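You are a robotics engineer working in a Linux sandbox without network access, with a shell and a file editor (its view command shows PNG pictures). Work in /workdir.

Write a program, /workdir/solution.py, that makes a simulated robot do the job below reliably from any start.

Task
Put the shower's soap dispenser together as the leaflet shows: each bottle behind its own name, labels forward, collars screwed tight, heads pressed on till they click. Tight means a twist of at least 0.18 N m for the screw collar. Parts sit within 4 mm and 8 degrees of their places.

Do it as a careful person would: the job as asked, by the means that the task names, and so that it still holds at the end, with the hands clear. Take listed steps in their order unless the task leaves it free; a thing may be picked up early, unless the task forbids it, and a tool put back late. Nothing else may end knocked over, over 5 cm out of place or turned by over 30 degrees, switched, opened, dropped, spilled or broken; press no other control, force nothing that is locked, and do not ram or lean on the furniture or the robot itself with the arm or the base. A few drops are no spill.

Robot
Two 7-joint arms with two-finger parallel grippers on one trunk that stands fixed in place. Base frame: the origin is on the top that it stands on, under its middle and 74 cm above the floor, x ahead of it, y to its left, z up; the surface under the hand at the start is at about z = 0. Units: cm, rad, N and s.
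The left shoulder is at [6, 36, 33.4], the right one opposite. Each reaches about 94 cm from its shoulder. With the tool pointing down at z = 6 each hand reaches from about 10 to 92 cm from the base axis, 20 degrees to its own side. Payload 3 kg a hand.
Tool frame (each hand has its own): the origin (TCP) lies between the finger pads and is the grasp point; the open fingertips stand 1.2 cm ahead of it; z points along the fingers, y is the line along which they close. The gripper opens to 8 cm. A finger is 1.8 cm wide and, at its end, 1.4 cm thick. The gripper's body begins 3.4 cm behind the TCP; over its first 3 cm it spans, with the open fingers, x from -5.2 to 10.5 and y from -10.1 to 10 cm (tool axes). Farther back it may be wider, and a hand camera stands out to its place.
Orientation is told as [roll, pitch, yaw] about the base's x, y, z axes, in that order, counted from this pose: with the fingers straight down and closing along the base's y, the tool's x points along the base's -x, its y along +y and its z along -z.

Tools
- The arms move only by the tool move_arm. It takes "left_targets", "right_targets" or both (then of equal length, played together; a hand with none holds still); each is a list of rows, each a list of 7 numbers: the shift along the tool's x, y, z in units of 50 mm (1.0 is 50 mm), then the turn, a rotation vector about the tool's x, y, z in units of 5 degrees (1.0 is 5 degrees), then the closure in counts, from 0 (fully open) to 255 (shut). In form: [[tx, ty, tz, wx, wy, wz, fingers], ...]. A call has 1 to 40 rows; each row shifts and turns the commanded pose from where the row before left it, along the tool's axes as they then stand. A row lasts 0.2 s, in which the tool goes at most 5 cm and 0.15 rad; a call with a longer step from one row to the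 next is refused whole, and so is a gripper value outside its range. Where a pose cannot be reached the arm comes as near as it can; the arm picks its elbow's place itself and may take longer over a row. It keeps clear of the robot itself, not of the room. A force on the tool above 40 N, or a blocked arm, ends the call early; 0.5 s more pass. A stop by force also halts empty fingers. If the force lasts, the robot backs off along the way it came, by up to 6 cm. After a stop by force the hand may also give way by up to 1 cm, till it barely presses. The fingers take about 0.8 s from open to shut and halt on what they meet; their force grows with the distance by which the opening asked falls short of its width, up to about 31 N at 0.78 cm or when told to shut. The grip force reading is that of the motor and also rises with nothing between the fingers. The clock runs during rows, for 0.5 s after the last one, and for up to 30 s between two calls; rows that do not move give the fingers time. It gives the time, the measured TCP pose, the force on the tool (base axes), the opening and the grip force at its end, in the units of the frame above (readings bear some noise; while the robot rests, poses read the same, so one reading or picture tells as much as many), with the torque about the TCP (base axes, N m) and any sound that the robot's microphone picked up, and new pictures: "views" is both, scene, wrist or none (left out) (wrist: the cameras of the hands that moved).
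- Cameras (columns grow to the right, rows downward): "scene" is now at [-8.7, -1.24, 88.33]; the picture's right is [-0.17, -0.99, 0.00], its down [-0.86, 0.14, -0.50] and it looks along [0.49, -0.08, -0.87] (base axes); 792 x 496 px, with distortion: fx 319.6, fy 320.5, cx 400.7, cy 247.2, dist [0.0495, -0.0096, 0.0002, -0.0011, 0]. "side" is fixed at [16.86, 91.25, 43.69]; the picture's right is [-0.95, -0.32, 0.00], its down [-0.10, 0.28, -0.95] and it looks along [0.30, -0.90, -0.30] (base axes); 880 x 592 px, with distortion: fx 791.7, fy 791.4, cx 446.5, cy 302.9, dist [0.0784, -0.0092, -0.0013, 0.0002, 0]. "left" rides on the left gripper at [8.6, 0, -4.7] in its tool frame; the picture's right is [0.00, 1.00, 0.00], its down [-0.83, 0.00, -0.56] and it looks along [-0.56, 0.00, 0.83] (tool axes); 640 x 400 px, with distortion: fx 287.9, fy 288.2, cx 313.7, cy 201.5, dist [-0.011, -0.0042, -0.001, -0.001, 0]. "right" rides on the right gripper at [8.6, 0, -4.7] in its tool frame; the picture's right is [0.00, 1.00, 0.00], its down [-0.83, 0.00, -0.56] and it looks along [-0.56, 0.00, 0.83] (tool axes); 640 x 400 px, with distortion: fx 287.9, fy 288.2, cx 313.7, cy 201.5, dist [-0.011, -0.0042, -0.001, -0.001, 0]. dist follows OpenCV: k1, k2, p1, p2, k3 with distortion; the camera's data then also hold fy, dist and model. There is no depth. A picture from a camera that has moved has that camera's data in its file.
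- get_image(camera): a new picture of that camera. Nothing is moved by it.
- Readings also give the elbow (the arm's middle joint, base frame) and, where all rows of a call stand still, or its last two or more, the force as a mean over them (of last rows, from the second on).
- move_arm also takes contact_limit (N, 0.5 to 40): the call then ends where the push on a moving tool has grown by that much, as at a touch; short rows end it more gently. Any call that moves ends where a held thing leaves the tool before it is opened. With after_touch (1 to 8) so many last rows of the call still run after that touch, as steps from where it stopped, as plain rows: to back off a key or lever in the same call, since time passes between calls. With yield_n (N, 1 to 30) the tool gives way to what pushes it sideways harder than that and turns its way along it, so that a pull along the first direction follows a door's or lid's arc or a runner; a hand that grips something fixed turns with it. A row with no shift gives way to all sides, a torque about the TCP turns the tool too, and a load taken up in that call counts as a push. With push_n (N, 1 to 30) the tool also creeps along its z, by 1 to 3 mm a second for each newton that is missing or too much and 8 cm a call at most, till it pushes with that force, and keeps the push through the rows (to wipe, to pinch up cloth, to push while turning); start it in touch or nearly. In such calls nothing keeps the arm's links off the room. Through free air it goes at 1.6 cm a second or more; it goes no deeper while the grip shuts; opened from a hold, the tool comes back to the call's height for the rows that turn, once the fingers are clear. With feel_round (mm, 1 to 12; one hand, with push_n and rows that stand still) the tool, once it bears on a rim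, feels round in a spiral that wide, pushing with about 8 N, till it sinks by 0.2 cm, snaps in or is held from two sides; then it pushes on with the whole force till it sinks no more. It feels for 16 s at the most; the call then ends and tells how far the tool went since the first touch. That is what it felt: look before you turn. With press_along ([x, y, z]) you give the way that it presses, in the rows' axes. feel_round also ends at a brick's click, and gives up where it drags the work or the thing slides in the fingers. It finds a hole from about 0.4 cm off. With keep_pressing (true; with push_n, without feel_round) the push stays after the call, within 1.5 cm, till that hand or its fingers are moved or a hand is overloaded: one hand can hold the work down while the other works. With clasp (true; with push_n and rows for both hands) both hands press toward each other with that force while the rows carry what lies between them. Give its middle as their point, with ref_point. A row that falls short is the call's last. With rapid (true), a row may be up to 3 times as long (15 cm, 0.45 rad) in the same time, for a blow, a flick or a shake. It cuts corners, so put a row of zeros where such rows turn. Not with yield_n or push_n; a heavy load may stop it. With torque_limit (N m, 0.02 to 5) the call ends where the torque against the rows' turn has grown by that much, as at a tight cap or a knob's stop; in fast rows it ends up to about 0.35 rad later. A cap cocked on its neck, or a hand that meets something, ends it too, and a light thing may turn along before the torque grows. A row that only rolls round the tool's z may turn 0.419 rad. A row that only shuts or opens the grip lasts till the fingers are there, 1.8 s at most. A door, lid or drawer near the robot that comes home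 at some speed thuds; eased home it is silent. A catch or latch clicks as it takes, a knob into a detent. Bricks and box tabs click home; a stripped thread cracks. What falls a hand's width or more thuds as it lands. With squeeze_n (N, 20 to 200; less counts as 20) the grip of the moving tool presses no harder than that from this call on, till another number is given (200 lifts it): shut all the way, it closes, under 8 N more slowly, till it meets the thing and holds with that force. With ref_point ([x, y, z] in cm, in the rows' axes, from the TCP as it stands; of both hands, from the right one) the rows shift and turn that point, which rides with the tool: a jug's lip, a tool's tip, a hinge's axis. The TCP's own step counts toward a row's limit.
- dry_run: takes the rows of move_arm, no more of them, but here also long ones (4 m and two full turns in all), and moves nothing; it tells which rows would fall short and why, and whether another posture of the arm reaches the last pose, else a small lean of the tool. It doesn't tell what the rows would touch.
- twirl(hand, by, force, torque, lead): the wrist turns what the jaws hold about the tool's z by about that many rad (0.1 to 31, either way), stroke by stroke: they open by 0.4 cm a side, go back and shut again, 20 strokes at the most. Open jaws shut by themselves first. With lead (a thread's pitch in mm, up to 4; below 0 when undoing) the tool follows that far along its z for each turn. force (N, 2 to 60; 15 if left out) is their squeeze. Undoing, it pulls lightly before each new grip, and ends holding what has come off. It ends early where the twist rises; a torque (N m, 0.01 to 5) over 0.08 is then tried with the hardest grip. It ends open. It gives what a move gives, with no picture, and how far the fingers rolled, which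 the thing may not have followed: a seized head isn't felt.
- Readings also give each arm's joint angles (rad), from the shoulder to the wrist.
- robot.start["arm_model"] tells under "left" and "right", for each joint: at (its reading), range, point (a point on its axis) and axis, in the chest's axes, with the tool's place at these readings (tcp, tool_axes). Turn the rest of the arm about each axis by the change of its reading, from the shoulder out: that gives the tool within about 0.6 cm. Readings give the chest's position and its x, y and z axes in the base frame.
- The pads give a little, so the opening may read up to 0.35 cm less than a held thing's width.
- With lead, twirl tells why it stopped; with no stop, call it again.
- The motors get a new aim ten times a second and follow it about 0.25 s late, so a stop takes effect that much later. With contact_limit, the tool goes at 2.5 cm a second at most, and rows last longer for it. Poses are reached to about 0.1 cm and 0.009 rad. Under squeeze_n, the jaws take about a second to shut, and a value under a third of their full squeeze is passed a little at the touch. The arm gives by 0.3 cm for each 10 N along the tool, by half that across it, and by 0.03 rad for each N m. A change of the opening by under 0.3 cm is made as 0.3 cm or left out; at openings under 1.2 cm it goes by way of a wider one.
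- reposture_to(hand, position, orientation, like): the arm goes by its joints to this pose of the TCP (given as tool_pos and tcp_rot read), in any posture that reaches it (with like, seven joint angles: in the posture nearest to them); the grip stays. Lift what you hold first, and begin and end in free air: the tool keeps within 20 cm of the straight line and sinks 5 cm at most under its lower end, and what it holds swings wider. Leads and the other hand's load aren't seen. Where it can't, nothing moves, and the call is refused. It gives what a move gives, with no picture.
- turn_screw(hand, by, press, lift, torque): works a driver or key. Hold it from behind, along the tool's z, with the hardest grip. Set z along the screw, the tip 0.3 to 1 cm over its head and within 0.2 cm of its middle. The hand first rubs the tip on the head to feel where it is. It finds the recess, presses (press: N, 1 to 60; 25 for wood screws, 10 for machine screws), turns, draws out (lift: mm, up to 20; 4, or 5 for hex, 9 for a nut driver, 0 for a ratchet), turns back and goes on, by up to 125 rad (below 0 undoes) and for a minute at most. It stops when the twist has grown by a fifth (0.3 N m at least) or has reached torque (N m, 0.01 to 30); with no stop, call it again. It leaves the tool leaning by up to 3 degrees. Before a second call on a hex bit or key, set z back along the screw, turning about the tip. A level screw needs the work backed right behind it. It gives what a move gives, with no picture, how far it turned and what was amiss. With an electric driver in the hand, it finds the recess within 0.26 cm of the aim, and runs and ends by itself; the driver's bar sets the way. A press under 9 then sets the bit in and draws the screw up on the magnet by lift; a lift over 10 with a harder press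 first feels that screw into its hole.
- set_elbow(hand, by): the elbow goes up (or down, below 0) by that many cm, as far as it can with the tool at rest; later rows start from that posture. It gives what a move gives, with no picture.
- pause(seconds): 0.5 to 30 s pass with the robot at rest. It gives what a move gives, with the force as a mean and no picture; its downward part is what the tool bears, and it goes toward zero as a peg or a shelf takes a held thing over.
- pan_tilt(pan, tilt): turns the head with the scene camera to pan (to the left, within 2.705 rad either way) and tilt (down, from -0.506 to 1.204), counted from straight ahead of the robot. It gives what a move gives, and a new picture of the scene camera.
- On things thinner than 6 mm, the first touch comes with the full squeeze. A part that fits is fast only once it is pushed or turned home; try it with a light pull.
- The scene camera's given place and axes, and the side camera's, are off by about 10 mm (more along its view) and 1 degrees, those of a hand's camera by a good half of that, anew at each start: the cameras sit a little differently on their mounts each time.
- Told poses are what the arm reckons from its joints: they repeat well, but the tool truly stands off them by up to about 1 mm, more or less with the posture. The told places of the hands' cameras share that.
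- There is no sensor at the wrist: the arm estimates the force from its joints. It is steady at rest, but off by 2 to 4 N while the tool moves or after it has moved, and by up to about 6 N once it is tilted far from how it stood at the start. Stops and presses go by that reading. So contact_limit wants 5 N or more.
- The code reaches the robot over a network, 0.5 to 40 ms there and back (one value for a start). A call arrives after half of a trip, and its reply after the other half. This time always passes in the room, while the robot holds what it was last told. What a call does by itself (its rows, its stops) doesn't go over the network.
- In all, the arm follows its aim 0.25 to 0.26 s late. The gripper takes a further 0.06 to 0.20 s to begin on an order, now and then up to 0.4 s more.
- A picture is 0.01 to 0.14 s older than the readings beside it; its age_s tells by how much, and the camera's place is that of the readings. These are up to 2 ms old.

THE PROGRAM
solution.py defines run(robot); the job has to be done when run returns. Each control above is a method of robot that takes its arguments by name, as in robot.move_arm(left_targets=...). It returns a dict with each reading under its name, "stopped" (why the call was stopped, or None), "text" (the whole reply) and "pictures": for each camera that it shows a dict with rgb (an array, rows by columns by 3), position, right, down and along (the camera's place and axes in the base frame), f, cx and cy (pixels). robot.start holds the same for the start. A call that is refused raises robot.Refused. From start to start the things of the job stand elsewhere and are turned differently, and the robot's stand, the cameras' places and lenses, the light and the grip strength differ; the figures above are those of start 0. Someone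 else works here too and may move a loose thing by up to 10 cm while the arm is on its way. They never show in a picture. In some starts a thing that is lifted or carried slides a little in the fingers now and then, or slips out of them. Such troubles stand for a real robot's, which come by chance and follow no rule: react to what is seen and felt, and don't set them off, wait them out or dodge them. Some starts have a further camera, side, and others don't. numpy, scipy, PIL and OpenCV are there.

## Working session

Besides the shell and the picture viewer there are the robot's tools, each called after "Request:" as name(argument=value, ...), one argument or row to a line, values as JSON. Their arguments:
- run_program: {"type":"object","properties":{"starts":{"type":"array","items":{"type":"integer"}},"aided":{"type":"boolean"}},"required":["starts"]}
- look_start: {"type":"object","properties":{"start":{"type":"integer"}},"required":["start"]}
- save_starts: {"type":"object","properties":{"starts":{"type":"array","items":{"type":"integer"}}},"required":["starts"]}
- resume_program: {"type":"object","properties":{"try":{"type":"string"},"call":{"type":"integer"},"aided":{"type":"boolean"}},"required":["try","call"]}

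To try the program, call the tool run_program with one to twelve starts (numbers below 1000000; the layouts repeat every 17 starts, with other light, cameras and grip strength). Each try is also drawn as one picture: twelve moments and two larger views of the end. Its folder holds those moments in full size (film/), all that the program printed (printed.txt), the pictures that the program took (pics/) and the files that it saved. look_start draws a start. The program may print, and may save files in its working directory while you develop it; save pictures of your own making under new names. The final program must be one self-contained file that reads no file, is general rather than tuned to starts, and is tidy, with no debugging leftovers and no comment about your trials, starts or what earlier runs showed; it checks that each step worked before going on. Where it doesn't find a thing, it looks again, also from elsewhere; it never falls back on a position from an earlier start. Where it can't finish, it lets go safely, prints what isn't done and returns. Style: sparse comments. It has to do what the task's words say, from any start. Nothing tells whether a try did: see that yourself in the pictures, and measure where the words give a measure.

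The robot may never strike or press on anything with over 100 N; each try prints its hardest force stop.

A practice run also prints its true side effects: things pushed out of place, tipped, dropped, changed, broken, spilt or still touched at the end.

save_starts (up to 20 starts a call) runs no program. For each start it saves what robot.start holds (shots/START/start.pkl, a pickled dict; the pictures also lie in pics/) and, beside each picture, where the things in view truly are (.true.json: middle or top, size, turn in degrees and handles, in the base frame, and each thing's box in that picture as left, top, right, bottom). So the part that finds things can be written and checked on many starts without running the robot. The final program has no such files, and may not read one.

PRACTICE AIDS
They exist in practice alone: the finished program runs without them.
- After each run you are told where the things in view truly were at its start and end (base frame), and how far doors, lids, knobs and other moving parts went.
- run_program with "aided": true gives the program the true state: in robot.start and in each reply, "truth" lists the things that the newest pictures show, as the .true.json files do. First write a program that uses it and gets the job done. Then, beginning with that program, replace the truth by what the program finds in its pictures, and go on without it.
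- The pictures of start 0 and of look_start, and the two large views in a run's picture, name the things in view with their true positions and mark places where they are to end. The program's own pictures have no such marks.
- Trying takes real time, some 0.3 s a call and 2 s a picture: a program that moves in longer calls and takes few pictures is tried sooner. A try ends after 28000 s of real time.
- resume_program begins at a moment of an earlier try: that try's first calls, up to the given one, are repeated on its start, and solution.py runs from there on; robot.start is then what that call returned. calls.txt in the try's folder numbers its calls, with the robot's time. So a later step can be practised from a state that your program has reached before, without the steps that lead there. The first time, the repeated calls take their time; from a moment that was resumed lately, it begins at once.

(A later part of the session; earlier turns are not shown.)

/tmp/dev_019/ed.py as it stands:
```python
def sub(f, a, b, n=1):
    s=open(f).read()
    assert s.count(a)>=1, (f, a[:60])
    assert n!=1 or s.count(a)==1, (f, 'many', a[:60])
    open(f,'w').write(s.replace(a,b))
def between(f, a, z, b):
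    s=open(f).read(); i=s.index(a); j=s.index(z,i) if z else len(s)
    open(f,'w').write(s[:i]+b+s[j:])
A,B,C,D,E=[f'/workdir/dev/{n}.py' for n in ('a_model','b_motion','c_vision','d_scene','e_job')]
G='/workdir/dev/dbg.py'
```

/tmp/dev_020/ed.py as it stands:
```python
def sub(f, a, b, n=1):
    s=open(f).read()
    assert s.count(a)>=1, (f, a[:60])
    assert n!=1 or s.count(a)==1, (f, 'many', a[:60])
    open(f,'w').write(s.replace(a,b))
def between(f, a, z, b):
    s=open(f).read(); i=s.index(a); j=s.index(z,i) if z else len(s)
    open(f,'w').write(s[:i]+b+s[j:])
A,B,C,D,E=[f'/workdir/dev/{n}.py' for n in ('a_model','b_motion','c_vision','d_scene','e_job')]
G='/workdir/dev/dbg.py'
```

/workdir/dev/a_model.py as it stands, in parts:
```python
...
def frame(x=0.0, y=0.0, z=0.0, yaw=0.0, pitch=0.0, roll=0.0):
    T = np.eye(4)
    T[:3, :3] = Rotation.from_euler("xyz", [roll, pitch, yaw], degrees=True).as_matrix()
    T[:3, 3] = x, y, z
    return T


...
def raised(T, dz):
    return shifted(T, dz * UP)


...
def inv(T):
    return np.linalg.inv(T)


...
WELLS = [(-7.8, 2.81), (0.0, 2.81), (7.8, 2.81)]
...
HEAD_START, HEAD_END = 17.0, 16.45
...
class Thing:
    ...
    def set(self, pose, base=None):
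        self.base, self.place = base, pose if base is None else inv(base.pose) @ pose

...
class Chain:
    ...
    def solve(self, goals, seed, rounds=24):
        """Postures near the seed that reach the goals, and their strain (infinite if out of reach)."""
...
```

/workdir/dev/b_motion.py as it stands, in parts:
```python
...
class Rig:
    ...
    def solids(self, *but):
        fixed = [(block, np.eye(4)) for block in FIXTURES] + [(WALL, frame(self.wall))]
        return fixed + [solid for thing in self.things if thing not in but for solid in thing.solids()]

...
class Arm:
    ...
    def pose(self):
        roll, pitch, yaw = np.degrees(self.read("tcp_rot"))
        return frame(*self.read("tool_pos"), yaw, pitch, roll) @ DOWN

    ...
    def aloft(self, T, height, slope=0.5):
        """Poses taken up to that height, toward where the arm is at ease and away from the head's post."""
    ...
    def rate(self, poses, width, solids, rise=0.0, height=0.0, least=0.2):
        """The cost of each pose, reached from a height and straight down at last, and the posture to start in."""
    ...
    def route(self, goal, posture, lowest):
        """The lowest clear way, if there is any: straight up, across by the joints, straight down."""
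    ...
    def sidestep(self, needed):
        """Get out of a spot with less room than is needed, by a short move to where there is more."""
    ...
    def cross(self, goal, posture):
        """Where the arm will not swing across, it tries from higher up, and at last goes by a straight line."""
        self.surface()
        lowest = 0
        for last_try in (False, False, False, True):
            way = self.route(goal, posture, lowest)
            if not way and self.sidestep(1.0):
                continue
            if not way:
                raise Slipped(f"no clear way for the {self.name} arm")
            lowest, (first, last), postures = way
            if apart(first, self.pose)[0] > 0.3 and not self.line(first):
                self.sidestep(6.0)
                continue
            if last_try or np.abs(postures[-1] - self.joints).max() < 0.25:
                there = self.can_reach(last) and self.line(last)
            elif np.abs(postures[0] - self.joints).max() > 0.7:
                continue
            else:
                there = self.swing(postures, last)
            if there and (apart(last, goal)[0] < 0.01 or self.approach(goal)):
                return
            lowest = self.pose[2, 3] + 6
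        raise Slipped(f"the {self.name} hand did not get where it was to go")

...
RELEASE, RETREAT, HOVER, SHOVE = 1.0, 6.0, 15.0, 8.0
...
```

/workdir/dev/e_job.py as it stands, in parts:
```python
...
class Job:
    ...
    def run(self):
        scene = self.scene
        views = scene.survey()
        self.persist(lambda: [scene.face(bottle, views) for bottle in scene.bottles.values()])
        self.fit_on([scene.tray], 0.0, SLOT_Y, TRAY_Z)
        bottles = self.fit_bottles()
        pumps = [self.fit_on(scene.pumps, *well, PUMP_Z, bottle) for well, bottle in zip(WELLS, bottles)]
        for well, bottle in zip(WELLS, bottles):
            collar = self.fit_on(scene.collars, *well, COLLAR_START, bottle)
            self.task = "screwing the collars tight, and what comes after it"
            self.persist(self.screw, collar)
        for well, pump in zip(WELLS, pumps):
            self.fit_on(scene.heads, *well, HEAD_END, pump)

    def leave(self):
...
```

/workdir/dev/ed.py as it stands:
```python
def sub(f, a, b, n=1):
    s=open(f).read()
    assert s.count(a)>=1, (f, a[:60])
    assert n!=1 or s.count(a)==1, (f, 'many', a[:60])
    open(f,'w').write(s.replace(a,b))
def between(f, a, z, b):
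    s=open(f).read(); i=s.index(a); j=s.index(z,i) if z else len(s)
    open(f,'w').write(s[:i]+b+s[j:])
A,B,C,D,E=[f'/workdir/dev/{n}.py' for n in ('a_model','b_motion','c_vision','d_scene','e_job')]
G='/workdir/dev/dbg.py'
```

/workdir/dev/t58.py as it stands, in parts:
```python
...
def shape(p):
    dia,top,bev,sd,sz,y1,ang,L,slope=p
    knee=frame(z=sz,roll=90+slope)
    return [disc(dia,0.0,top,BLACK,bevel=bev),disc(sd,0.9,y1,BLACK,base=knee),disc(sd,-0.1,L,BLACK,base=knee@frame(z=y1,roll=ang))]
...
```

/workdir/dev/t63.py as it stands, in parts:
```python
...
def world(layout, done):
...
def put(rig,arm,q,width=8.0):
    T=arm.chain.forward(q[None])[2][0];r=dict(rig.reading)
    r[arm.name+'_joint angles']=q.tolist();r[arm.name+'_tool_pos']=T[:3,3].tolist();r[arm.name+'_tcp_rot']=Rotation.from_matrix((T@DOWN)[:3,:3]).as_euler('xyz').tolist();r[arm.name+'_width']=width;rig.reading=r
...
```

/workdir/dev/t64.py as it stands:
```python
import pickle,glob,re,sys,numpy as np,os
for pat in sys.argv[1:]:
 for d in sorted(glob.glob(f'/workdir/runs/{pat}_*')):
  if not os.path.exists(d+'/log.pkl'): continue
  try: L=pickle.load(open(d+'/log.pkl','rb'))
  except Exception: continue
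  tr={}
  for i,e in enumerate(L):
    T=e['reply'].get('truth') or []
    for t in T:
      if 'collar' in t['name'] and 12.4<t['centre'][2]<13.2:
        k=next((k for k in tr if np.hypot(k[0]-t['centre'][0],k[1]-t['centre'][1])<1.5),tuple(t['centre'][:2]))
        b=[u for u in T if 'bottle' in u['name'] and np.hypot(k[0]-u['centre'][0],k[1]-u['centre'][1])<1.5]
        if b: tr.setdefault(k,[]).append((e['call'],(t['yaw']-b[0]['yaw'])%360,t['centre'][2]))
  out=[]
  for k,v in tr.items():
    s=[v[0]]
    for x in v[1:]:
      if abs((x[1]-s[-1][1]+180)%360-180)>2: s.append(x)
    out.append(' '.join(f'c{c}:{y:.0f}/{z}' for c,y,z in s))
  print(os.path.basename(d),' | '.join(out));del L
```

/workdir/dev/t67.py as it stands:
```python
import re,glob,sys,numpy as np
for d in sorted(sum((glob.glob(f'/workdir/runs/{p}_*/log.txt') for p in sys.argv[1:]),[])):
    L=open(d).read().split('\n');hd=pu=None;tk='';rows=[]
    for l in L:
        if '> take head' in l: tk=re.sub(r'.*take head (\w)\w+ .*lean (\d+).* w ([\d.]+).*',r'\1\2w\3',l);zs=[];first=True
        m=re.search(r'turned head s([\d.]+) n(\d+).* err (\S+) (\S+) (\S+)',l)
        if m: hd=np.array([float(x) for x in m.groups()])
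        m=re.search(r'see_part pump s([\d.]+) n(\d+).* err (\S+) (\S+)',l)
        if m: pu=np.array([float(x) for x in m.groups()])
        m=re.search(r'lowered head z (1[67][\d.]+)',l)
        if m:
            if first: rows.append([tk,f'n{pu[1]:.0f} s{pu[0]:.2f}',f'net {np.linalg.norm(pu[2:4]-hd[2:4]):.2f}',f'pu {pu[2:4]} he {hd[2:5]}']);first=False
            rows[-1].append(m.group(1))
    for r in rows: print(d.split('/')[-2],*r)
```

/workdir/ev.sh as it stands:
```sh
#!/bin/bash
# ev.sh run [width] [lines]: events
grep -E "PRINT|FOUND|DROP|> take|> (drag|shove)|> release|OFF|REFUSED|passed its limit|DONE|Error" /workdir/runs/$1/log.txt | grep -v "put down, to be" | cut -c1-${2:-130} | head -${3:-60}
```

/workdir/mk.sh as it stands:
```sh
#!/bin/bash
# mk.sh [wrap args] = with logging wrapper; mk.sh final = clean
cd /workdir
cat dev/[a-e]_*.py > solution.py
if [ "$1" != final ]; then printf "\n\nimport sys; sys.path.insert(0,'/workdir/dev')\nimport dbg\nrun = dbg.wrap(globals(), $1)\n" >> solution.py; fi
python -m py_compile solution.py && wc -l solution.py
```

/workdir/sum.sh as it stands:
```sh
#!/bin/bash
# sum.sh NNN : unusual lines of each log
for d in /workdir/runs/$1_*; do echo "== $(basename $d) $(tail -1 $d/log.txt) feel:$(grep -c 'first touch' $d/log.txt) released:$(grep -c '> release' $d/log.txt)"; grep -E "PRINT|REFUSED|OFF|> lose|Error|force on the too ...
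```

```bash
cd /workdir/dev && cat > p1.py <<'EOF'
from ed import *
sub(E,"""        for well, pump in zip(WELLS, pumps):
            self.fit_on""","""        for well, pump in zip(WELLS, pumps):
            pump.shape = pump.shape[3:]  # the collar covers the rest
            self.fit_on""")
sub(B,"if not way and self.sidestep(1.0):","if not way and self.sidestep(6.0):")
sub(B,"for last_try in (False, False, False, True):","for last_try in 4 * [False] + [True]:")
EOF
python p1.py && cat > t72.py <<'EOF'
from t63 import *
job,rig,sc=world(13,0)
h=min(sc.heads,key=lambda t:t.pose[0,3]);k=0
for t in sc.heads:
    if t is not h: t.set(sc.caddy.pose@frame(*WELLS[k],HEAD_END),sc.caddy);k+=1
goal=sc.caddy.pose@frame(*WELLS[2],HEAD_END)
th,plan=job.planner.plan([h],goal)
L,R=rig.arms;put(rig,R,R.home_posture)
tool=raised(h.pose@plan.grasp,3.5);q,s=L.chain.solve(tool[None],plan.posture);put(rig,L,q[0],2.1)
h.set(raised(h.pose,3.5),L);L.load=h
tool=goal@inv(h.place);c,p=L.rate(tool[None],3.1,rig.solids(h),6,HOVER,least=.1);print(c)
def line(g,*a,**k):
    put(rig,L,L.chain.solve(g[None],L.joints)[0][0],2.1);print('line',g[:3,3]);return True
L.line=line
for i in range(4):
    w=L.route(L.aloft(raised(tool,6),HOVER),p[0],0);print(bool(w),w and w[0])
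    if w: break
    print(L.sidestep(6.0))
EOF
python t72.py; python t64.py 028 | head -5
```

```text
[1.38]
False []
line [ 26.   -29.73   5.76]
True
True 18
028_start37 c341:112/12.7 | c382:68/12.7 | c423:101/12.7
028_start39 c298:335/12.7 | c348:295/12.7 | c393:62/12.7
028_start40 c434:223/12.7 | c484:169/12.7 | c525:253/12.7
028_start41 c316:3/12.7 | c357:212/12.7 | c401:294/12.7
028_start42 c290:186/12.7 | c331:191/12.7 | c372:164/12.7
```

```bash
cd /workdir && ./mk.sh && df -h /workdir | tail -1 && du -sh runs
```

```text
1807 solution.py
/dev/vda        252G   13G   69G  15% /
11G	runs
```

Request:
run_program(
  starts=[64,66,68,72,78,79,70,76],
  aided=true,
)

```text
start 64: the program ran to its end; ended at 1177 s after 575 calls; force stops 0; side effects: none; picture: runs/045_start64/film.png
truly, at the start (base frame, cm): dispenser caddy middle [32.4, -1.8, 1.8], turned 124.0 degrees; drip tray middle [50.7, -5.2, 1.1], turned -88.0 degrees; green dispenser bottle middle [30.0, 30.4, 6.1], turned -71.0 degrees; dip pump middle [51.1, -24.7, 8.8], turned -85.0 degrees; orange dispenser bottle middle [30.7, 18.1, 6.1], turned -126.0 degrees; dip pump middle [51.6, -30.7, 8.8], turned -85.0 degrees; blue dispenser bottle middle [40.2, 17.2, 6.1], turned -43.0 degrees; dip pump middle [52.2, -36.7, 8.8], turned -85.0 degrees; screw collar middle [35.4, -22.1, 1.0], turned 118.0 degrees; pump head middle [26.8, -25.1, 1.1], turned -106.0 degrees; screw collar middle [42.7, -26.0, 1.0], turned 80.0 degrees; pump head middle [20.5, -29.7, 1.1], turned -91.0 degrees; screw collar middle [36.8, -31.8, 1.0], turned -73.0 degrees; pump head middle [23.3, -35.6, 1.1], turned -67.0 degrees; leaflet middle [65.8, 21.6, 13.3], turned -86.0 degrees;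 pump stand middle [51.6, -30.7, 6.1], turned -85.0 degrees
truly, at the end (base frame, cm): dispenser caddy middle [32.4, -1.8, 1.8], turned 124.0 degrees; drip tray middle [35.3, 0.1, 3.9], turned -56.0 degrees; green dispenser bottle middle [34.5, -9.8, 7.1], turned 124.0 degrees; dip pump middle [25.7, 3.2, 9.8], turned -41.0 degrees; orange dispenser bottle middle [30.1, -3.3, 7.1], turned 125.0 degrees; dip pump middle [30.1, -3.3, 9.8], turned -47.0 degrees; blue dispenser bottle middle [25.7, 3.1, 7.1], turned 125.0 degrees; dip pump middle [34.4, -9.8, 9.8], turned -40.0 degrees; screw collar middle [34.5, -9.8, 12.7], turned 117.0 degrees; pump head middle [35.7, -9.0, 17.5], turned 124.0 degrees; screw collar middle [30.1, -3.3, 12.7], turned 62.0 degrees; pump head middle [27.0, 4.0, 17.5], turned 125.0 degrees; screw collar middle [25.7, 3.1, 12.7], turned -74.0 degrees; pump head middle [31.4, -2.5, 17.4], turned 125.0 degrees

start 66: the program ran to its end; ended at 1776 s after 871 calls; force stops 0; side effects: none; picture: runs/045_start66/film.png
truly, at the start (base frame, cm): dispenser caddy middle [30.6, 11.7, 1.8], turned 110.0 degrees; drip tray middle [14.7, 10.9, 1.1], turned -84.0 degrees; green dispenser bottle middle [23.0, 45.1, 6.1], turned 46.0 degrees; dip pump middle [43.3, -8.7, 8.8], turned -106.0 degrees; orange dispenser bottle middle [26.5, 31.5, 6.1], turned -105.0 degrees; dip pump middle [41.6, -14.5, 8.8], turned -106.0 degrees; blue dispenser bottle middle [37.5, 33.5, 6.1], turned 116.0 degrees; dip pump middle [40.0, -20.2, 8.8], turned -106.0 degrees; screw collar middle [29.5, -12.5, 1.0], turned 95.0 degrees; pump head middle [24.3, -5.1, 1.1], turned -87.0 degrees; screw collar middle [30.4, -19.2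, 1.0], turned 67.0 degrees; pump head middle [4.6, -11.3, 1.1], turned -86.0 degrees; screw collar middle [27.2, -24.8, 1.0], turned 90.0 degrees; pump head middle [8.5, -22.1, 1.1], turned -119.0 degrees; leaflet middle [58.8, 26.4, 13.3], turned -94.0 degrees; pump stand middle [41.6, -14.5, 6.1], turned -106.0 degrees
truly, at the end (base frame, cm): dispenser caddy middle [30.6, 11.7, 1.8], turned 110.0 degrees; drip tray middle [33.8, 12.9, 3.9], turned 110.0 degrees; green dispenser bottle middle [30.7, 3.3, 7.1], turned 110.0 degrees; dip pump middle [25.3, 18.0, 9.8], turned -91.0 degrees; orange dispenser bottle middle [27.9, 10.8, 7.1], turned 110.0 degrees; dip pump middle [27.9, 10.8, 9.8], turned -71.0 degrees; blue dispenser bottle middle [25.3, 18.0, 7.1], turned 112.0 degrees; dip pump middle [30.8, 3.3, 9.8], turned -100.0 degrees; screw collar middle [30.7, 3.3, 12.7], turned 93.0 degrees; pump head middle [32.1, 3.8, 17.5], turned 111.0 degrees; screw collar middle [25.3, 18.0, 12.7], turned 180.0 degrees; pump head middle [29.3, 11.3, 17.4], turned 110.0 degrees; screw collar middle [27.9, 10.8, 12.7], turned 46.0 degrees; pump head middle [13.0, -12.7, 0.8], turned 68.0 degrees
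Not done: putting the head in its place, and what comes after it; the head cannot be put down

start 68: the program ran to its end; ended at 1016 s after 485 calls; force stops 0; side effects: none; picture: runs/045_start68/film.png
truly, at the start (base frame, cm): dispenser caddy middle [42.0, -4.3, 1.8], turned -81.0 degrees; drip tray middle [23.5, -9.1, 1.1], turned -56.0 degrees; green dispenser bottle middle [40.4, 29.0, 6.1], turned 90.0 degrees; dip pump middle [54.7, -25.4, 8.8], turned -110.0 degrees; orange dispenser bottle middle [30.8, 24.3, 6.1], turned -74.0 degrees; dip pump middle [52.6, -31.0, 8.8], turned -110.0 degrees; blue dispenser bottle middle [46.9, 15.7, 6.1], turned -105.0 degrees; dip pump middle [50.5, -36.6, 8.8], turned -110.0 degrees; screw collar middle [35.5, -23.5, 1.0], turned 98.0 degrees; pump head middle [23.3, -24.6, 1.1], turned -113.0 degrees; screw collar middle [35.1, -29.9, 1.0], turned 73.0 degrees; pump head middle [34.6, -36.5, 1.1], turned -100.0 degrees; screw collar middle [41.5, -40.3, 1.0], turned 88.0 degrees; pump head middle [25.3, -38.2, 1.1], turned -62.0 degrees; pump stand middle [52.6, -31.0, 6.1], turned -110.0 degrees; leaflet middle [68.0, 25.6, 13.3], turned -88.0 degrees
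truly, at the end (base frame, cm): dispenser caddy middle [42.0, -4.3, 1.8], turned -81.0 degrees; drip tray middle [38.7, -4.8, 3.9], turned 99.0 degrees; green dispenser bottle middle [43.6, 3.8, 7.1], turned -81.0 degrees; dip pump middle [45.9, -11.6, 9.8], turned -96.0 degrees; orange dispenser bottle middle [44.7, -3.8, 7.1], turned -81.0 degrees; dip pump middle [44.8, -3.8, 9.8], turned -78.0 degrees; blue dispenser bottle middle [45.9, -11.5, 7.1], turned -81.0 degrees; dip pump middle [43.6, 3.8, 9.8], turned -66.0 degrees; screw collar middle [43.6, 3.8, 12.7], turned 116.0 degrees; pump head middle [42.1, 3.6, 17.5], turned -82.0 degrees; screw collar middle [44.7, -3.8, 12.7], turned 78.0 degrees; pump head middle [43.3, -4.0, 17.4], turned -81.0 degrees; screw collar middle [45.9, -11.5, 12.7], turned -179.0 degrees; pump head middle [44.5, -11.8, 17.5], turned -81.0 degrees

start 72: the program ran to its end; ended at 1020 s after 485 calls; force stops 0; side effects: none; picture: runs/045_start72/film.png
truly, at the start (base frame, cm): dispenser caddy middle [39.5, -15.0, 1.8], turned -90.0 degrees; drip tray middle [25.7, -17.1, 1.1], turned 86.0 degrees; green dispenser bottle middle [44.6, 14.6, 6.1], turned 123.0 degrees; dip pump middle [50.2, -35.8, 8.8], turned -95.0 degrees; orange dispenser bottle middle [36.4, 14.7, 6.1], turned -99.0 degrees; dip pump middle [49.7, -41.8, 8.8], turned -95.0 degrees; blue dispenser bottle middle [31.9, 5.4, 6.1], turned -58.0 degrees; dip pump middle [49.2, -47.8, 8.8], turned -95.0 degrees; screw collar middle [32.8, -31.9, 1.0], turned -3.0 degrees; pump head middle [21.5, -31.6, 1.1], turned -119.0 degrees; screw collar middle [40.7, -37.2, 1.0], turned 98.0 degrees; pump head middle [26.5, -37.4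, 1.1], turned -73.0 degrees; screw collar middle [38.5, -44.1, 1.0], turned 94.0 degrees; pump head middle [26.7, -47.0, 1.1], turned -93.0 degrees; leaflet middle [64.4, 1.1, 13.3], turned -100.0 degrees; pump stand middle [49.7, -41.8, 6.1], turned -95.0 degrees
truly, at the end (base frame, cm): dispenser caddy middle [39.5, -15.0, 1.8], turned -90.0 degrees; drip tray middle [36.0, -14.9, 3.9], turned 90.0 degrees; green dispenser bottle middle [42.3, -7.1, 7.1], turned -89.0 degrees; dip pump middle [42.3, -22.8, 9.8], turned -75.0 degrees; orange dispenser bottle middle [42.3, -15.0, 7.1], turned -89.0 degrees; dip pump middle [42.4, -15.0, 9.8], turned -82.0 degrees; blue dispenser bottle middle [42.3, -22.8, 7.1], turned -89.0 degrees; dip pump middle [42.2, -7.2, 9.8], turned -46.0 degrees; screw collar middle [42.3, -7.1, 12.7], turned 7.0 degrees; pump head middle [40.9, -22.8, 17.5], turned -90.0 degrees; screw collar middle [42.3, -15.0, 12.7], turned 123.0 degrees; pump head middle [40.9, -15.0, 17.4], turned -90.0 degrees; screw collar middle [42.3, -22.8, 12.7], turned 121.0 degrees; pump head middle [40.8, -7.2, 17.5], turned -90.0 degrees

start 78: the program ran to its end; ended at 1017 s after 474 calls; force stops 0; side effects: none; picture: runs/045_start78/film.png
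truly, at the start (base frame, cm): dispenser caddy middle [39.7, 1.5, 1.8], turned -175.0 degrees; drip tray middle [28.0, -14.6, 1.1], turned 179.0 degrees; green dispenser bottle middle [39.6, 24.1, 6.1], turned -122.0 degrees; dip pump middle [50.7, -23.6, 8.8], turned -88.0 degrees; orange dispenser bottle middle [17.8, 8.1, 6.1], turned -138.0 degrees; dip pump middle [51.0, -29.6, 8.8], turned -88.0 degrees; blue dispenser bottle middle [30.6, 13.9, 6.1], turned 126.0 degrees; dip pump middle [51.2, -35.6, 8.8], turned -88.0 degrees; screw collar middle [40.4, -26.0, 1.0], turned -82.0 degrees; pump head middle [20.7, -24.0, 1.1], turned -62.0 degrees; screw collar middle [31.6, -25.5, 1.0], turned -95.0 degrees; pump head middle [13.4, -24.0, 1.1], turned -77.0 degrees; screw collar middle [34.0, -36.4, 1.0], turned 121.0 degrees; pump head middle [26.1, -38.8, 1.1], turned -89.0 degrees; leaflet middle [67.5, 19.5, 13.3], turned -100.0 degrees; pump stand middle [51.0, -29.6, 6.1], turned -88.0 degrees
truly, at the end (base frame, cm): dispenser caddy middle [39.7, 1.5, 1.8], turned -175.0 degrees; drip tray middle [39.5, 4.9, 3.9], turned -176.0 degrees; green dispenser bottle middle [47.7, -0.7, 7.1], turned -175.0 degrees; dip pump middle [32.2, -1.8, 9.8], turned -61.0 degrees; orange dispenser bottle middle [39.9, -1.2, 7.1], turned -175.0 degrees; dip pump middle [39.9, -1.3, 9.8], turned -59.0 degrees; blue dispenser bottle middle [32.1, -1.9, 7.1], turned -175.0 degrees; dip pump middle [47.8, -0.7, 9.8], turned -63.0 degrees; screw collar middle [47.7, -0.7, 12.8], turned -103.0 degrees; pump head middle [47.7, 0.8, 17.4], turned -175.0 degrees; screw collar middle [39.9, -1.2, 12.7], turned -96.0 degrees; pump head middle [32.1, -0.4, 17.6], turned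 -176.0 degrees; screw collar middle [32.1, -1.9, 12.7], turned 46.0 degrees; pump head middle [39.8, 0.2, 17.5], turned -176.0 degrees

start 79: the program ran to its end; ended at 1076 s after 512 calls; force stops 0; side effects: none; picture: runs/045_start79/film.png
truly, at the start (base frame, cm): dispenser caddy middle [58.9, -14.2, 1.8], turned 179.0 degrees; drip tray middle [24.0, -9.6, 1.1], turned -127.0 degrees; green dispenser bottle middle [44.9, 18.8, 6.1], turned -10.0 degrees; dip pump middle [47.5, -31.3, 8.8], turned -93.0 degrees; orange dispenser bottle middle [33.2, 7.7, 6.1], turned -35.0 degrees; dip pump middle [47.2, -37.3, 8.8], turned -93.0 degrees; blue dispenser bottle middle [51.2, -1.4, 6.1], turned -60.0 degrees; dip pump middle [47.0, -43.3, 8.8], turned -93.0 degrees; screw collar middle [33.4, -25.5, 1.0], turned 102.0 degrees; pump head middle [20.3, -23.3, 1.1], turned -117.0 degrees; screw collar middle [37.9, -35.3, 1.0], turned 167.0 degrees; pump head middle [12.9, -23.1, 1.1], turned -115.0 degrees; screw collar middle [39.0, -44.6, 1.0], turned 91.0 degrees; pump head middle [23.2, -39.6, 1.1], turned -150.0 degrees; pump stand middle [47.2, -37.3, 6.1], turned -93.0 degrees; leaflet middle [62.1, 25.7, 13.3], turned -86.0 degrees
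truly, at the end (base frame, cm): dispenser caddy middle [59.0, -14.2, 1.8], turned 179.0 degrees; drip tray middle [59.1, -10.8, 3.9], turned 178.0 degrees; green dispenser bottle middle [66.7, -17.2, 7.1], turned 178.0 degrees; dip pump middle [51.2, -16.8, 9.8], turned -89.0 degrees; orange dispenser bottle middle [58.9, -17.0, 7.1], turned 178.0 degrees; dip pump middle [58.9, -17.0, 9.8], turned -76.0 degrees; blue dispenser bottle middle [51.1, -16.8, 7.1], turned 179.0 degrees; dip pump middle [66.7, -17.1, 9.8], turned -62.0 degrees; screw collar middle [66.7, -17.2, 12.7], turned 127.0 degrees; pump head middle [59.0, -15.5, 17.5], turned 178.0 degrees; screw collar middle [58.9, -17.0, 12.7], turned -169.0 degrees; pump head middle [51.2, -15.3, 17.5], turned 178.0 degrees; screw collar middle [51.1, -16.8, 12.7], turned -170.0 degrees; pump head middle [66.7, -15.7, 17.5], turned 179.0 degrees

start 70: the program ran to its end; ended at 2371 s after 1313 calls; force stops 1, the hardest at 41 N; side effects: none; picture: runs/045_start70/film.png
truly, at the start (base frame, cm): dispenser caddy middle [46.0, -17.8, 1.8], turned 177.0 degrees; drip tray middle [19.0, -18.7, 1.1], turned 26.0 degrees; green dispenser bottle middle [44.7, 18.5, 6.1], turned -61.0 degrees; dip pump middle [46.0, -40.2, 8.8], turned -81.0 degrees; orange dispenser bottle middle [27.0, -3.0, 6.1], turned 32.0 degrees; dip pump middle [47.0, -46.2, 8.8], turned -81.0 degrees; blue dispenser bottle middle [31.5, 11.8, 6.1], turned 172.0 degrees; dip pump middle [47.9, -52.1, 8.8], turned -81.0 degrees; screw collar middle [33.1, -32.2, 1.0], turned 90.0 degrees; pump head middle [22.9, -33.6, 1.1], turned -64.0 degrees; screw collar middle [39.0, -31.5, 1.0], turned 75.0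 degrees; pump head middle [25.9, -41.4, 1.1], turned 91.0 degrees; screw collar middle [34.0, -49.9, 1.0], turned 81.0 degrees; pump head middle [33.5, -43.4, 1.1], turned -72.0 degrees; leaflet middle [62.8, 15.9, 13.3], turned -100.0 degrees; pump stand middle [47.0, -46.2, 6.1], turned -81.0 degrees
truly, at the end (base frame, cm): dispenser caddy middle [46.0, -17.8, 1.8], turned 177.0 degrees; drip tray middle [46.2, -14.4, 3.9], turned -3.0 degrees; green dispenser bottle middle [53.7, -21.0, 7.1], turned 178.0 degrees; dip pump middle [38.1, -20.1, 9.8], turned -42.0 degrees; orange dispenser bottle middle [30.6, 12.8, 2.5], turned -154.0 degrees; dip pump middle [30.9, 15.5, 2.6], turned 172.0 degrees; blue dispenser bottle middle [38.0, -20.2, 7.1], turned 179.0 degrees; dip pump middle [53.6, -20.9, 9.8], turned -50.0 degrees; screw collar middle [53.7, -21.0, 12.7], turned 97.0 degrees; pump head middle [53.7, -19.5, 17.4], turned 177.0 degrees; screw collar middle [38.0, -20.2, 12.7], turned -35.0 degrees; pump head middle [37.3, 2.9, 1.1], turned -59.0 degrees; screw collar middle [31.4, 18.4, 2.5], turned -8.0 degrees; pump head middle [33.5, -43.4, 1.1], turned -72.0 degrees
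Not done: putting the head in its place, and what comes after it; it fails again and again

start 76: the program ran to its end; ended at 1117 s after 554 calls; force stops 0; side effects: none; picture: runs/045_start76/film.png
truly, at the start (base frame, cm): dispenser caddy middle [40.5, 0.8, 1.8], turned -65.0 degrees; drip tray middle [18.3, 12.4, 1.1], turned -95.0 degrees; green dispenser bottle middle [37.8, 20.5, 6.1], turned -85.0 degrees; dip pump middle [50.2, -23.1, 8.8], turned -73.0 degrees; orange dispenser bottle middle [32.5, 30.1, 6.1], turned -102.0 degrees; dip pump middle [51.9, -28.8, 8.8], turned -73.0 degrees; blue dispenser bottle middle [45.7, 26.0, 6.1], turned -15.0 degrees; dip pump middle [53.7, -34.6, 8.8], turned -73.0 degrees; screw collar middle [35.5, -21.2, 1.0], turned 101.0 degrees; pump head middle [16.6, -11.5, 1.1], turned -126.0 degrees; screw collar middle [40.1, -31.5, 1.0], turned 82.0 degrees; pump head middle [24.2, -23.4, 1.1], turned -72.0 degrees; screw collar middle [33.3, -28.7, 1.0], turned 104.0 degrees; pump head middle [24.1, -29.4, 1.1], turned -109.0 degrees; pump stand middle [51.9, -28.8, 6.1], turned -73.0 degrees; leaflet middle [65.5, 33.4, 13.3], turned -87.0 degrees
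truly, at the end (base frame, cm): dispenser caddy middle [40.5, 0.8, 1.8], turned -65.0 degrees; drip tray middle [37.4, -0.5, 3.9], turned -65.0 degrees; green dispenser bottle middle [39.9, 9.1, 7.1], turned -65.0 degrees; dip pump middle [46.4, -5.1, 9.8], turned -57.0 degrees; orange dispenser bottle middle [43.1, 1.9, 7.1], turned -65.0 degrees; dip pump middle [43.1, 1.9, 9.8], turned -39.0 degrees; blue dispenser bottle middle [46.4, -5.1, 7.1], turned -65.0 degrees; dip pump middle [39.9, 9.1, 9.8], turned -23.0 degrees; screw collar middle [39.9, 9.1, 12.7], turned 119.0 degrees; pump head middle [38.5, 8.5, 17.5], turned -65.0 degrees; screw collar middle [46.4, -5.1, 12.7], turned 104.0 degrees; pump head middle [41.8, 1.3, 17.5], turned -65.0 degrees; screw collar middle [43.1, 1.9, 12.7], turned 131.0 degrees; pump head middle [45.1, -5.7, 17.5], turned -66.0 degrees
```

```bash
cd /workdir && ./sum.sh 045 150 6; cd dev; python t64.py 045; python t67.py 045 | cut -c1-140
```

```text
== 045_start64 [1176.7 c575] cpu 125 feel:0 released:14
[ 188.9 c92] > lose green bottle [30.  30.3  6.6]
[ 190.2 c93] PRINT the green bottle has slipped out of the right hand
[ 252.0 c121] REFUSED reposture_to it found no way there; nothing moved {'position': [37.06, 33.07, 15.75], 'orientation': [0.01, -0.63, -2.62], 'like
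[ 271.4 c132] PRINT the green bottle has been put down, to be taken anew
== 045_start66 [1775.8 c871] cpu 230 feel:0 released:18
[ 227.6 c112] PRINT the green bottle has been put down, to be taken anew
[ 258.6 c130] > lose green bottle [ 58.1 -21.1  20.4]
[ 259.9 c131] PRINT the green bottle has slipped out of the right hand
[ 345.1 c170] > lose green bottle [ 43.1 -39.    2.4]
[ 345.1 c170] PRINT the green bottle has been put down, to be taken anew
[ 398.8 c201] > lose green bottle [ 64.1 -21.    2.5]
== 045_start68 [1016.2 c485] cpu 89 feel:0 released:13
== 045_start70 [2371.4 c1313] cpu 302 feel:0 released:27
[ 155.6 c64] > lose tray [ 18.9 -18.7   4. ]
[ 157.1 c65] PRINT the tray has slipped out of the left hand
[ 198.0 c91] > lose tray [ 19.1 -18.6   0. ]
[ 198.0 c91] PRINT the tray is not where it was
[ 713.8 c371] > lose collar [ 35.7 -24.6  18.7]
[ 714.9 c372] PRINT the collar has slipped out of the left hand
== 045_start72 [1019.9 c485] cpu 100 feel:0 released:13
== 045_start76 [1117.4 c554] cpu 108 feel:0 released:14
[ 149.6 c64] PRINT the tray has tilted in the fingers
[ 265.5 c153] > lose blue bottle [45.9 25.9  7.1]
[ 266.9 c154] PRINT the blue bottle has slipped out of the left hand
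[ 359.2 c206] PRINT the blue bottle has been put down, to be taken anew
== 045_start78 [1017.5 c474] cpu 100 feel:0 released:13
== 045_start79 [1076.3 c512] cpu 99 feel:0 released:14
[1033.9 c479] PRINT the head has been put down, to be taken anew
045_start64 c377:353/12.7 | c419:297/12.7 | c477:162/12.7
045_start66 c529:343/12.7 | c606:295/12.7 | c662:68/12.7
045_start68 c304:196/12.7 | c345:159/12.7 | c388:262/12.7
045_start70 c357:279/12.7 | c429:313/12.7 | c576:146/12.7
045_start72 c296:96/12.7 | c343:212/12.7 | c384:211/12.7
045_start76 c364:185/12.7 | c413:196/12.7 | c462:169/12.7
045_start78 c298:59/12.7 c400:72/12.8 | c339:79/12.7 | c380:221/12.7
045_start79 c296:308/12.7 | c344:13/12.7 | c396:12/12.7
045_start64 l0w2.15 n47 s0.68 net 0.06 pu [-0.05  0.  ] he [0.01 0.02 0.03] 17.08
045_start64 r45w2.15 n24 s0.99 net 0.09 pu [-0.06 -0.06] he [-0.14 -0.09  0.15] 17.00
045_start64 l45w2.15 n29 s0.95 net 0.00 pu [-0.09 -0.01] he [-0.09 -0.01 -0.06] 17.03
045_start66 l0w2.15 n43 s0.97 net 0.04 pu [0.06 0.1 ] he [0.08 0.06 0.1 ] 17.04
045_start66 r45w2.15 n21 s1.00 net 0.04 pu [-0.09  0.04] he [-0.05  0.04  0.1 ] 17.09
045_start68 l15w2.15 n39 s0.99 net 0.03 pu [-0.01  0.06] he [0.02 0.06 0.06] 17.08
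045_start68 r15w2.15 n34 s0.98 net 0.10 pu [-0.04 -0.  ] he [ 0.06 -0.    0.06] 17.06
045_start68 r30w2.15 n27 s0.97 net 0.03 pu [0.03 0.  ] he [ 0.01  0.02 -0.02] 17.12
045_start70 r45w2.15 n21 s1.00 net 0.03 pu [-0.05 -0.08] he [-0.04 -0.05 -0.07] 17.12
045_start70 r45w2.15 n24 s0.92 net 0.10 pu [-0.07 -0.  ] he [0.03 0.01 0.04] 17.08
045_start70 l0w2.15 n53 s0.01 net 7.73 pu [-7.64  0.4 ] he [ 0.08 -0.   -0.01] 16.94
045_start70 r0w2.15 n47 s0.05 net 7.72 pu [-7.68  0.34] he [ 0.03 -0.02  0.05] 16.92
045_start70 l0w2.15 n53 s0.02 net 7.67 pu [-7.57  0.36] he [0.09 0.02 0.02] 16.86
045_start70 r0w2.15 n46 s0.06 net 7.62 pu [-7.65  0.33] he [-0.04  0.02  0.03] 16.96
045_start70 l30w2.15 n23 s0.19 net 7.72 pu [-7.67  0.31] he [ 0.04 -0.03 -0.01] 16.85
045_start70 r0w2.15 n50 s0.14 net 7.65 pu [-7.64  0.31] he [-0.    0.03  0.1 ] 16.93
045_start70 r15w2.15 n34 s0.00 net 7.72 pu [-7.72  0.3 ] he [-0.01 -0.05  0.07] 16.96
045_start70 l15w2.15 n38 s0.11 net 7.70 pu [-7.66  0.44] he [0.03 0.09 0.01] 16.95
045_start70 l15w2.15 n38 s0.22 net 7.74 pu [-7.68  0.4 ] he [ 0.06  0.15 -0.  ] 17.01
045_start70 r0w2.15 n46 s0.10 net 7.74 pu [ 7.73 -0.51] he [ 0.01 -0.    0.01] 16.91
045_start70 l0w2.15 n53 s0.13 net 7.66 pu [-7.55  0.41] he [ 0.11  0.14 -0.01] 16.92
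045_start70 l15w2.15 n41 s0.01 net 7.67 pu [-7.63  0.37] he [0.03 0.01 0.05] 16.92
045_start70 r30w2.15 n24 s0.17 net 7.67 pu [-7.69  0.34] he [-0.03 -0.09 -0.02] 16.87
045_start72 r30w2.15 n21 s1.00 net 0.05 pu [-0.04  0.01] he [ 0.01  0.03 -0.06] 17.13 17.09
045_start72 r30w2.15 n23 s0.99 net 0.09 pu [-0.04  0.04] he [ 0.05  0.06 -0.01] 17.11
045_start72 r45w2.15 n23 s0.95 net 0.04 pu [0.01 0.07] he [ 0.02  0.03 -0.05] 17.09
045_start76 l0w2.15 n51 s0.91 net 0.05 pu [ 0.06 -0.06] he [ 0.03 -0.02 -0.  ] 17.11
045_start76 l0w2.15 n49 s0.95 net 0.07 pu [ 0.09 -0.04] he [ 0.03 -0.07  0.07] 17.06
045_start76 l30w2.15 n23 s0.99 net 0.06 pu [0.06 0.01] he [ 0.04 -0.05  0.06] 17.07
045_start78 l15w2.15 n31 s0.22 net 0.22 pu [0.08 0.14] he [-0.12  0.04 -0.05] 17.05
045_start78 r30w2.15 n24 s0.99 net 0.09 pu [-0.1  -0.04] he [-0.02 -0.07 -0.02] 17.07
045_start78 r45w2.15 n24 s1.00 net 0.02 pu [-0.07 -0.02] he [-0.05 -0.03 -0.02] 17.09
045_start79 r45w2.15 n24 s0.99 net 0.03 pu [ 0.02 -0.07] he [ 0.03 -0.04 -0.06] 17.08
045_start79 r45w2.15 n23 s0.99 net 0.10 pu [ 0.   -0.05] he [ 0.08 -0.11 -0.03] 17.05
045_start79 r0w2.15 n52 s0.80 net 0.11 pu [-0.   -0.09] he [ 0.08 -0.02  0.02] 17.05
```

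```bash
cd /workdir && grep -n "see_part pump" runs/045_start78/log.txt | head -3; ./ev.sh 045_start70 140 200 | sed -n '14,48p'
```

```text
238:[ 902.2 c393]     v99 see_part pump s0.19 n23 moved 0.07/0.0 err 0.03 0.10 -0.00 yaw -0.3 tilt 0/0.0
241:[ 904.4 c395]     v100 see_part pump s0.20 n24 moved 0.08/0.0 err 0.04 0.11 -0.00 yaw -0.4 tilt 0/0.0
244:[ 906.5 c397]     v101 see_part pump s0.22 n31 moved 0.06/0.0 err 0.08 0.14 -0.00 yaw -0.4 tilt 0/0.0
[ 344.1 c190] > take blue bottle right cost 3.3 at [31.3 11.7  0. ] lean 15 tilt 0 rel 15 w 5.0 direct True
[ 388.7 c218] > release tcp z 10.64 over seat 0.02 tilt 0 floor 1.0
[ 397.9 c225] > take pump right cost 2.9 at [ 47.9 -52.3  12.2] lean 0 tilt 0 rel 0 w 1.12 direct True
[ 436.7 c248] > release tcp z 15.59 over seat -0.02 tilt 0 floor 2.4
[ 439.6 c251] > take pump right cost 2.8 at [ 47.  -46.2  12.2] lean 0 tilt 0 rel 0 w 1.12 direct True
[ 479.4 c275] > release tcp z 15.60 over seat -0.02 tilt 0 floor 2.4
[ 483.7 c278] > take pump right cost 3.2 at [ 45.9 -40.5  12.2] lean 0 tilt 0 rel 0 w 1.12 direct True
[ 519.8 c302] > release tcp z 15.60 over seat 0.00 tilt 0 floor 2.4
[ 524.0 c305] > take collar left cost 3.4 at [ 33.  -32.3   0. ] lean 0 tilt 0 rel 0 w 3.35 direct True
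[ 577.1 c341] > release tcp z 14.40 over seat -0.01 tilt 0 floor 12.7
[ 693.0 c357] > take collar left cost 4.0 at [ 39.1 -31.5   0. ] lean 0 tilt 0 rel 0 w 3.35 direct True
[ 714.9 c372] PRINT the collar has slipped out of the left hand
[ 718.5 c375]   FOUND collar centre [ 36.5 -27.8   1. ] tilt 180
[ 744.7 c388]   FOUND collar centre [ 36.4 -27.8   1. ] tilt 180
[ 744.7 c388] > take collar right cost 4.9 at [ 33.9 -50.    0. ] lean 15 tilt 0 rel -15 w 3.35 direct True
[ 790.0 c413] > release tcp z 14.35 over seat 0.02 tilt 0 floor 12.7
[ 896.6 c429] > take collar left cost 36.4 at [ 36.4 -27.7   1.9] lean 18 tilt 180 rel 162 w 3.35 direct False
[ 923.4 c441] PRINT the collar is not where it was
[ 954.2 c458]   FOUND collar centre [ 36.4 -27.8   1. ] tilt 180
[ 954.2 c458] > take collar right cost 37.6 at [ 36.4 -27.8   1.9] lean 18 tilt 180 rel 162 w 3.35 direct False
[ 996.0 c481] > release tcp z 2.01 over seat 0.00 tilt 110 floor -0.1
[1012.6 c494]   FOUND collar centre [28.6  0.4  1.7] tilt 90
[1012.6 c494] > take collar left cost 14.3 at [29.5  0.8  1.7] lean 45 tilt 90 rel -45 w 3.35 direct False
[1057.9 c517] > release tcp z 1.77 over seat 0.00 tilt 30 floor 0.1
[1077.4 c529]   FOUND collar centre [37.9  2.7  0. ] tilt 0
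[1077.4 c529] > take collar right cost 2.8 at [37.9  2.7  0. ] lean 15 tilt 0 rel 15 w 3.35 direct True
[1123.0 c557] > release tcp z 14.46 over seat 0.00 tilt 0 floor 12.7
[1236.2 c576] > take head right cost 9.7 at [ 24.2 -33.    0. ] lean 45 tilt 0 rel 45 w 2.15 direct True
[1286.8 c610] > release tcp z 18.15 over seat -0.08 tilt 0 floor 16.4
[1290.0 c613] > take head right cost 10.1 at [ 24.4 -41.5   0. ] lean 45 tilt 0 rel 45 w 2.15 direct True
[1330.5 c637] PRINT the head does not go into its place
[1348.5 c649] > release tcp z 1.73 over seat 0.00 tilt 45 floor -0.2
[1364.6 c662]   FOUND head centre [35.4  3.   0. ] tilt 0
[1364.6 c662] > take head right cost 2.9 at [35.4  3.   0. ] lean 0 tilt 0 rel 0 w 2.15 direct True
[1377.3 c667]    move_arm right stopped:  row 4 (right hand): the force on the tool passed its limit at 41 N (the readings are from heard: N
```

```bash
cd /workdir && ./ev.sh 045_start66 150 200 | tail -32
```

```text
[1501.5 c729] > release tcp z 18.16 over seat -0.04 tilt 0 floor 16.4
[1504.6 c732] > take head right cost 19.4 at [  9.8 -22.8   0. ] lean 45 tilt 0 rel 45 w 5.2 direct False
[1538.6 c750] PRINT the head has slipped out of the right hand
[1543.7 c755]   FOUND head centre [17.6 -5.8  1.1] tilt 90
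[1559.2 c763]   FOUND head centre [17.5 -5.9  1.1] tilt 90
[1559.2 c763] > take head left cost 17.6 at [18.  -4.9  1.1] lean 18 tilt 90 rel 72 w 5.2 direct False
[1580.3 c769]   OFF left [7.44 0.42] [20.8 -6.8 15. ] [ 2.854 -0.143 -1.532  2.334 -0.374  1.094 -3.641]
[1584.2 c773]   OFF left [7.54 0.32] [20.8 -6.8 15. ] [ 2.861 -0.138 -1.539  2.328 -0.375  1.107 -3.641]
[1588.0 c777]   OFF left [7.47 0.27] [20.8 -6.8 15. ] [ 2.873 -0.143 -1.552  2.328 -0.372  1.105 -3.643]
[1591.8 c781]   OFF left [7.59 0.14] [20.8 -6.8 15. ] [ 2.857 -0.14  -1.536  2.328 -0.374  1.105 -3.646]
[1595.6 c785]   OFF left [7.53 0.64] [20.8 -6.8 15. ] [ 2.878 -0.126 -1.557  2.327 -0.365  1.108 -3.649]
[1595.6 c785] PRINT the left hand did not get where it was to go
[1595.6 c785] > take head left cost 23.0 at [18.  -4.9  1.1] lean 27 tilt 90 rel -63 w 5.2 direct False
[1621.7 c802] PRINT the head has slipped out of the left hand
[1625.9 c805]   FOUND head centre [  6.8 -14.2   1.1] tilt 90
[1646.6 c814]   FOUND head centre [  6.9 -14.2   1.1] tilt 90
[1646.6 c814] > shove head [  5.9 -13.8   1.1]
[1679.0 c823]   OFF left [5.15 0.13] [ 10.6 -15.4   1.8] [1.309 0.604 0.161 2.108 0.452 0.812 0.557]
[1680.7 c825] PRINT no hand could take the head from where it was
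[1703.2 c836]   FOUND head centre [  7.8 -14.9   1.1] tilt 90
[1703.2 c836] > take head right cost 32.3 at [  6.9 -14.3   1.1] lean 9 tilt 90 rel 81 w 5.2 direct False
[1739.6 c855] PRINT no clear way for the right arm
[1740.8 c856] PRINT no clear way for the right arm
[1743.6 c857] PRINT no clear way for the right arm
[1746.4 c858] PRINT no clear way for the right arm
[1749.2 c859] PRINT Not done: putting the head in its place, and what comes after it; the head cannot be put down
[1749.2 c859] PRINT no clear way for the right arm
[1751.9 c860] PRINT no clear way for the right arm
[1754.7 c861] PRINT no clear way for the right arm
[1757.4 c862] PRINT no clear way for the right arm
[1760.1 c863] PRINT the head cannot be put down
[1764.5 c864] > release tcp z 1.66 over seat 0.00 tilt 91 floor 0.0
```

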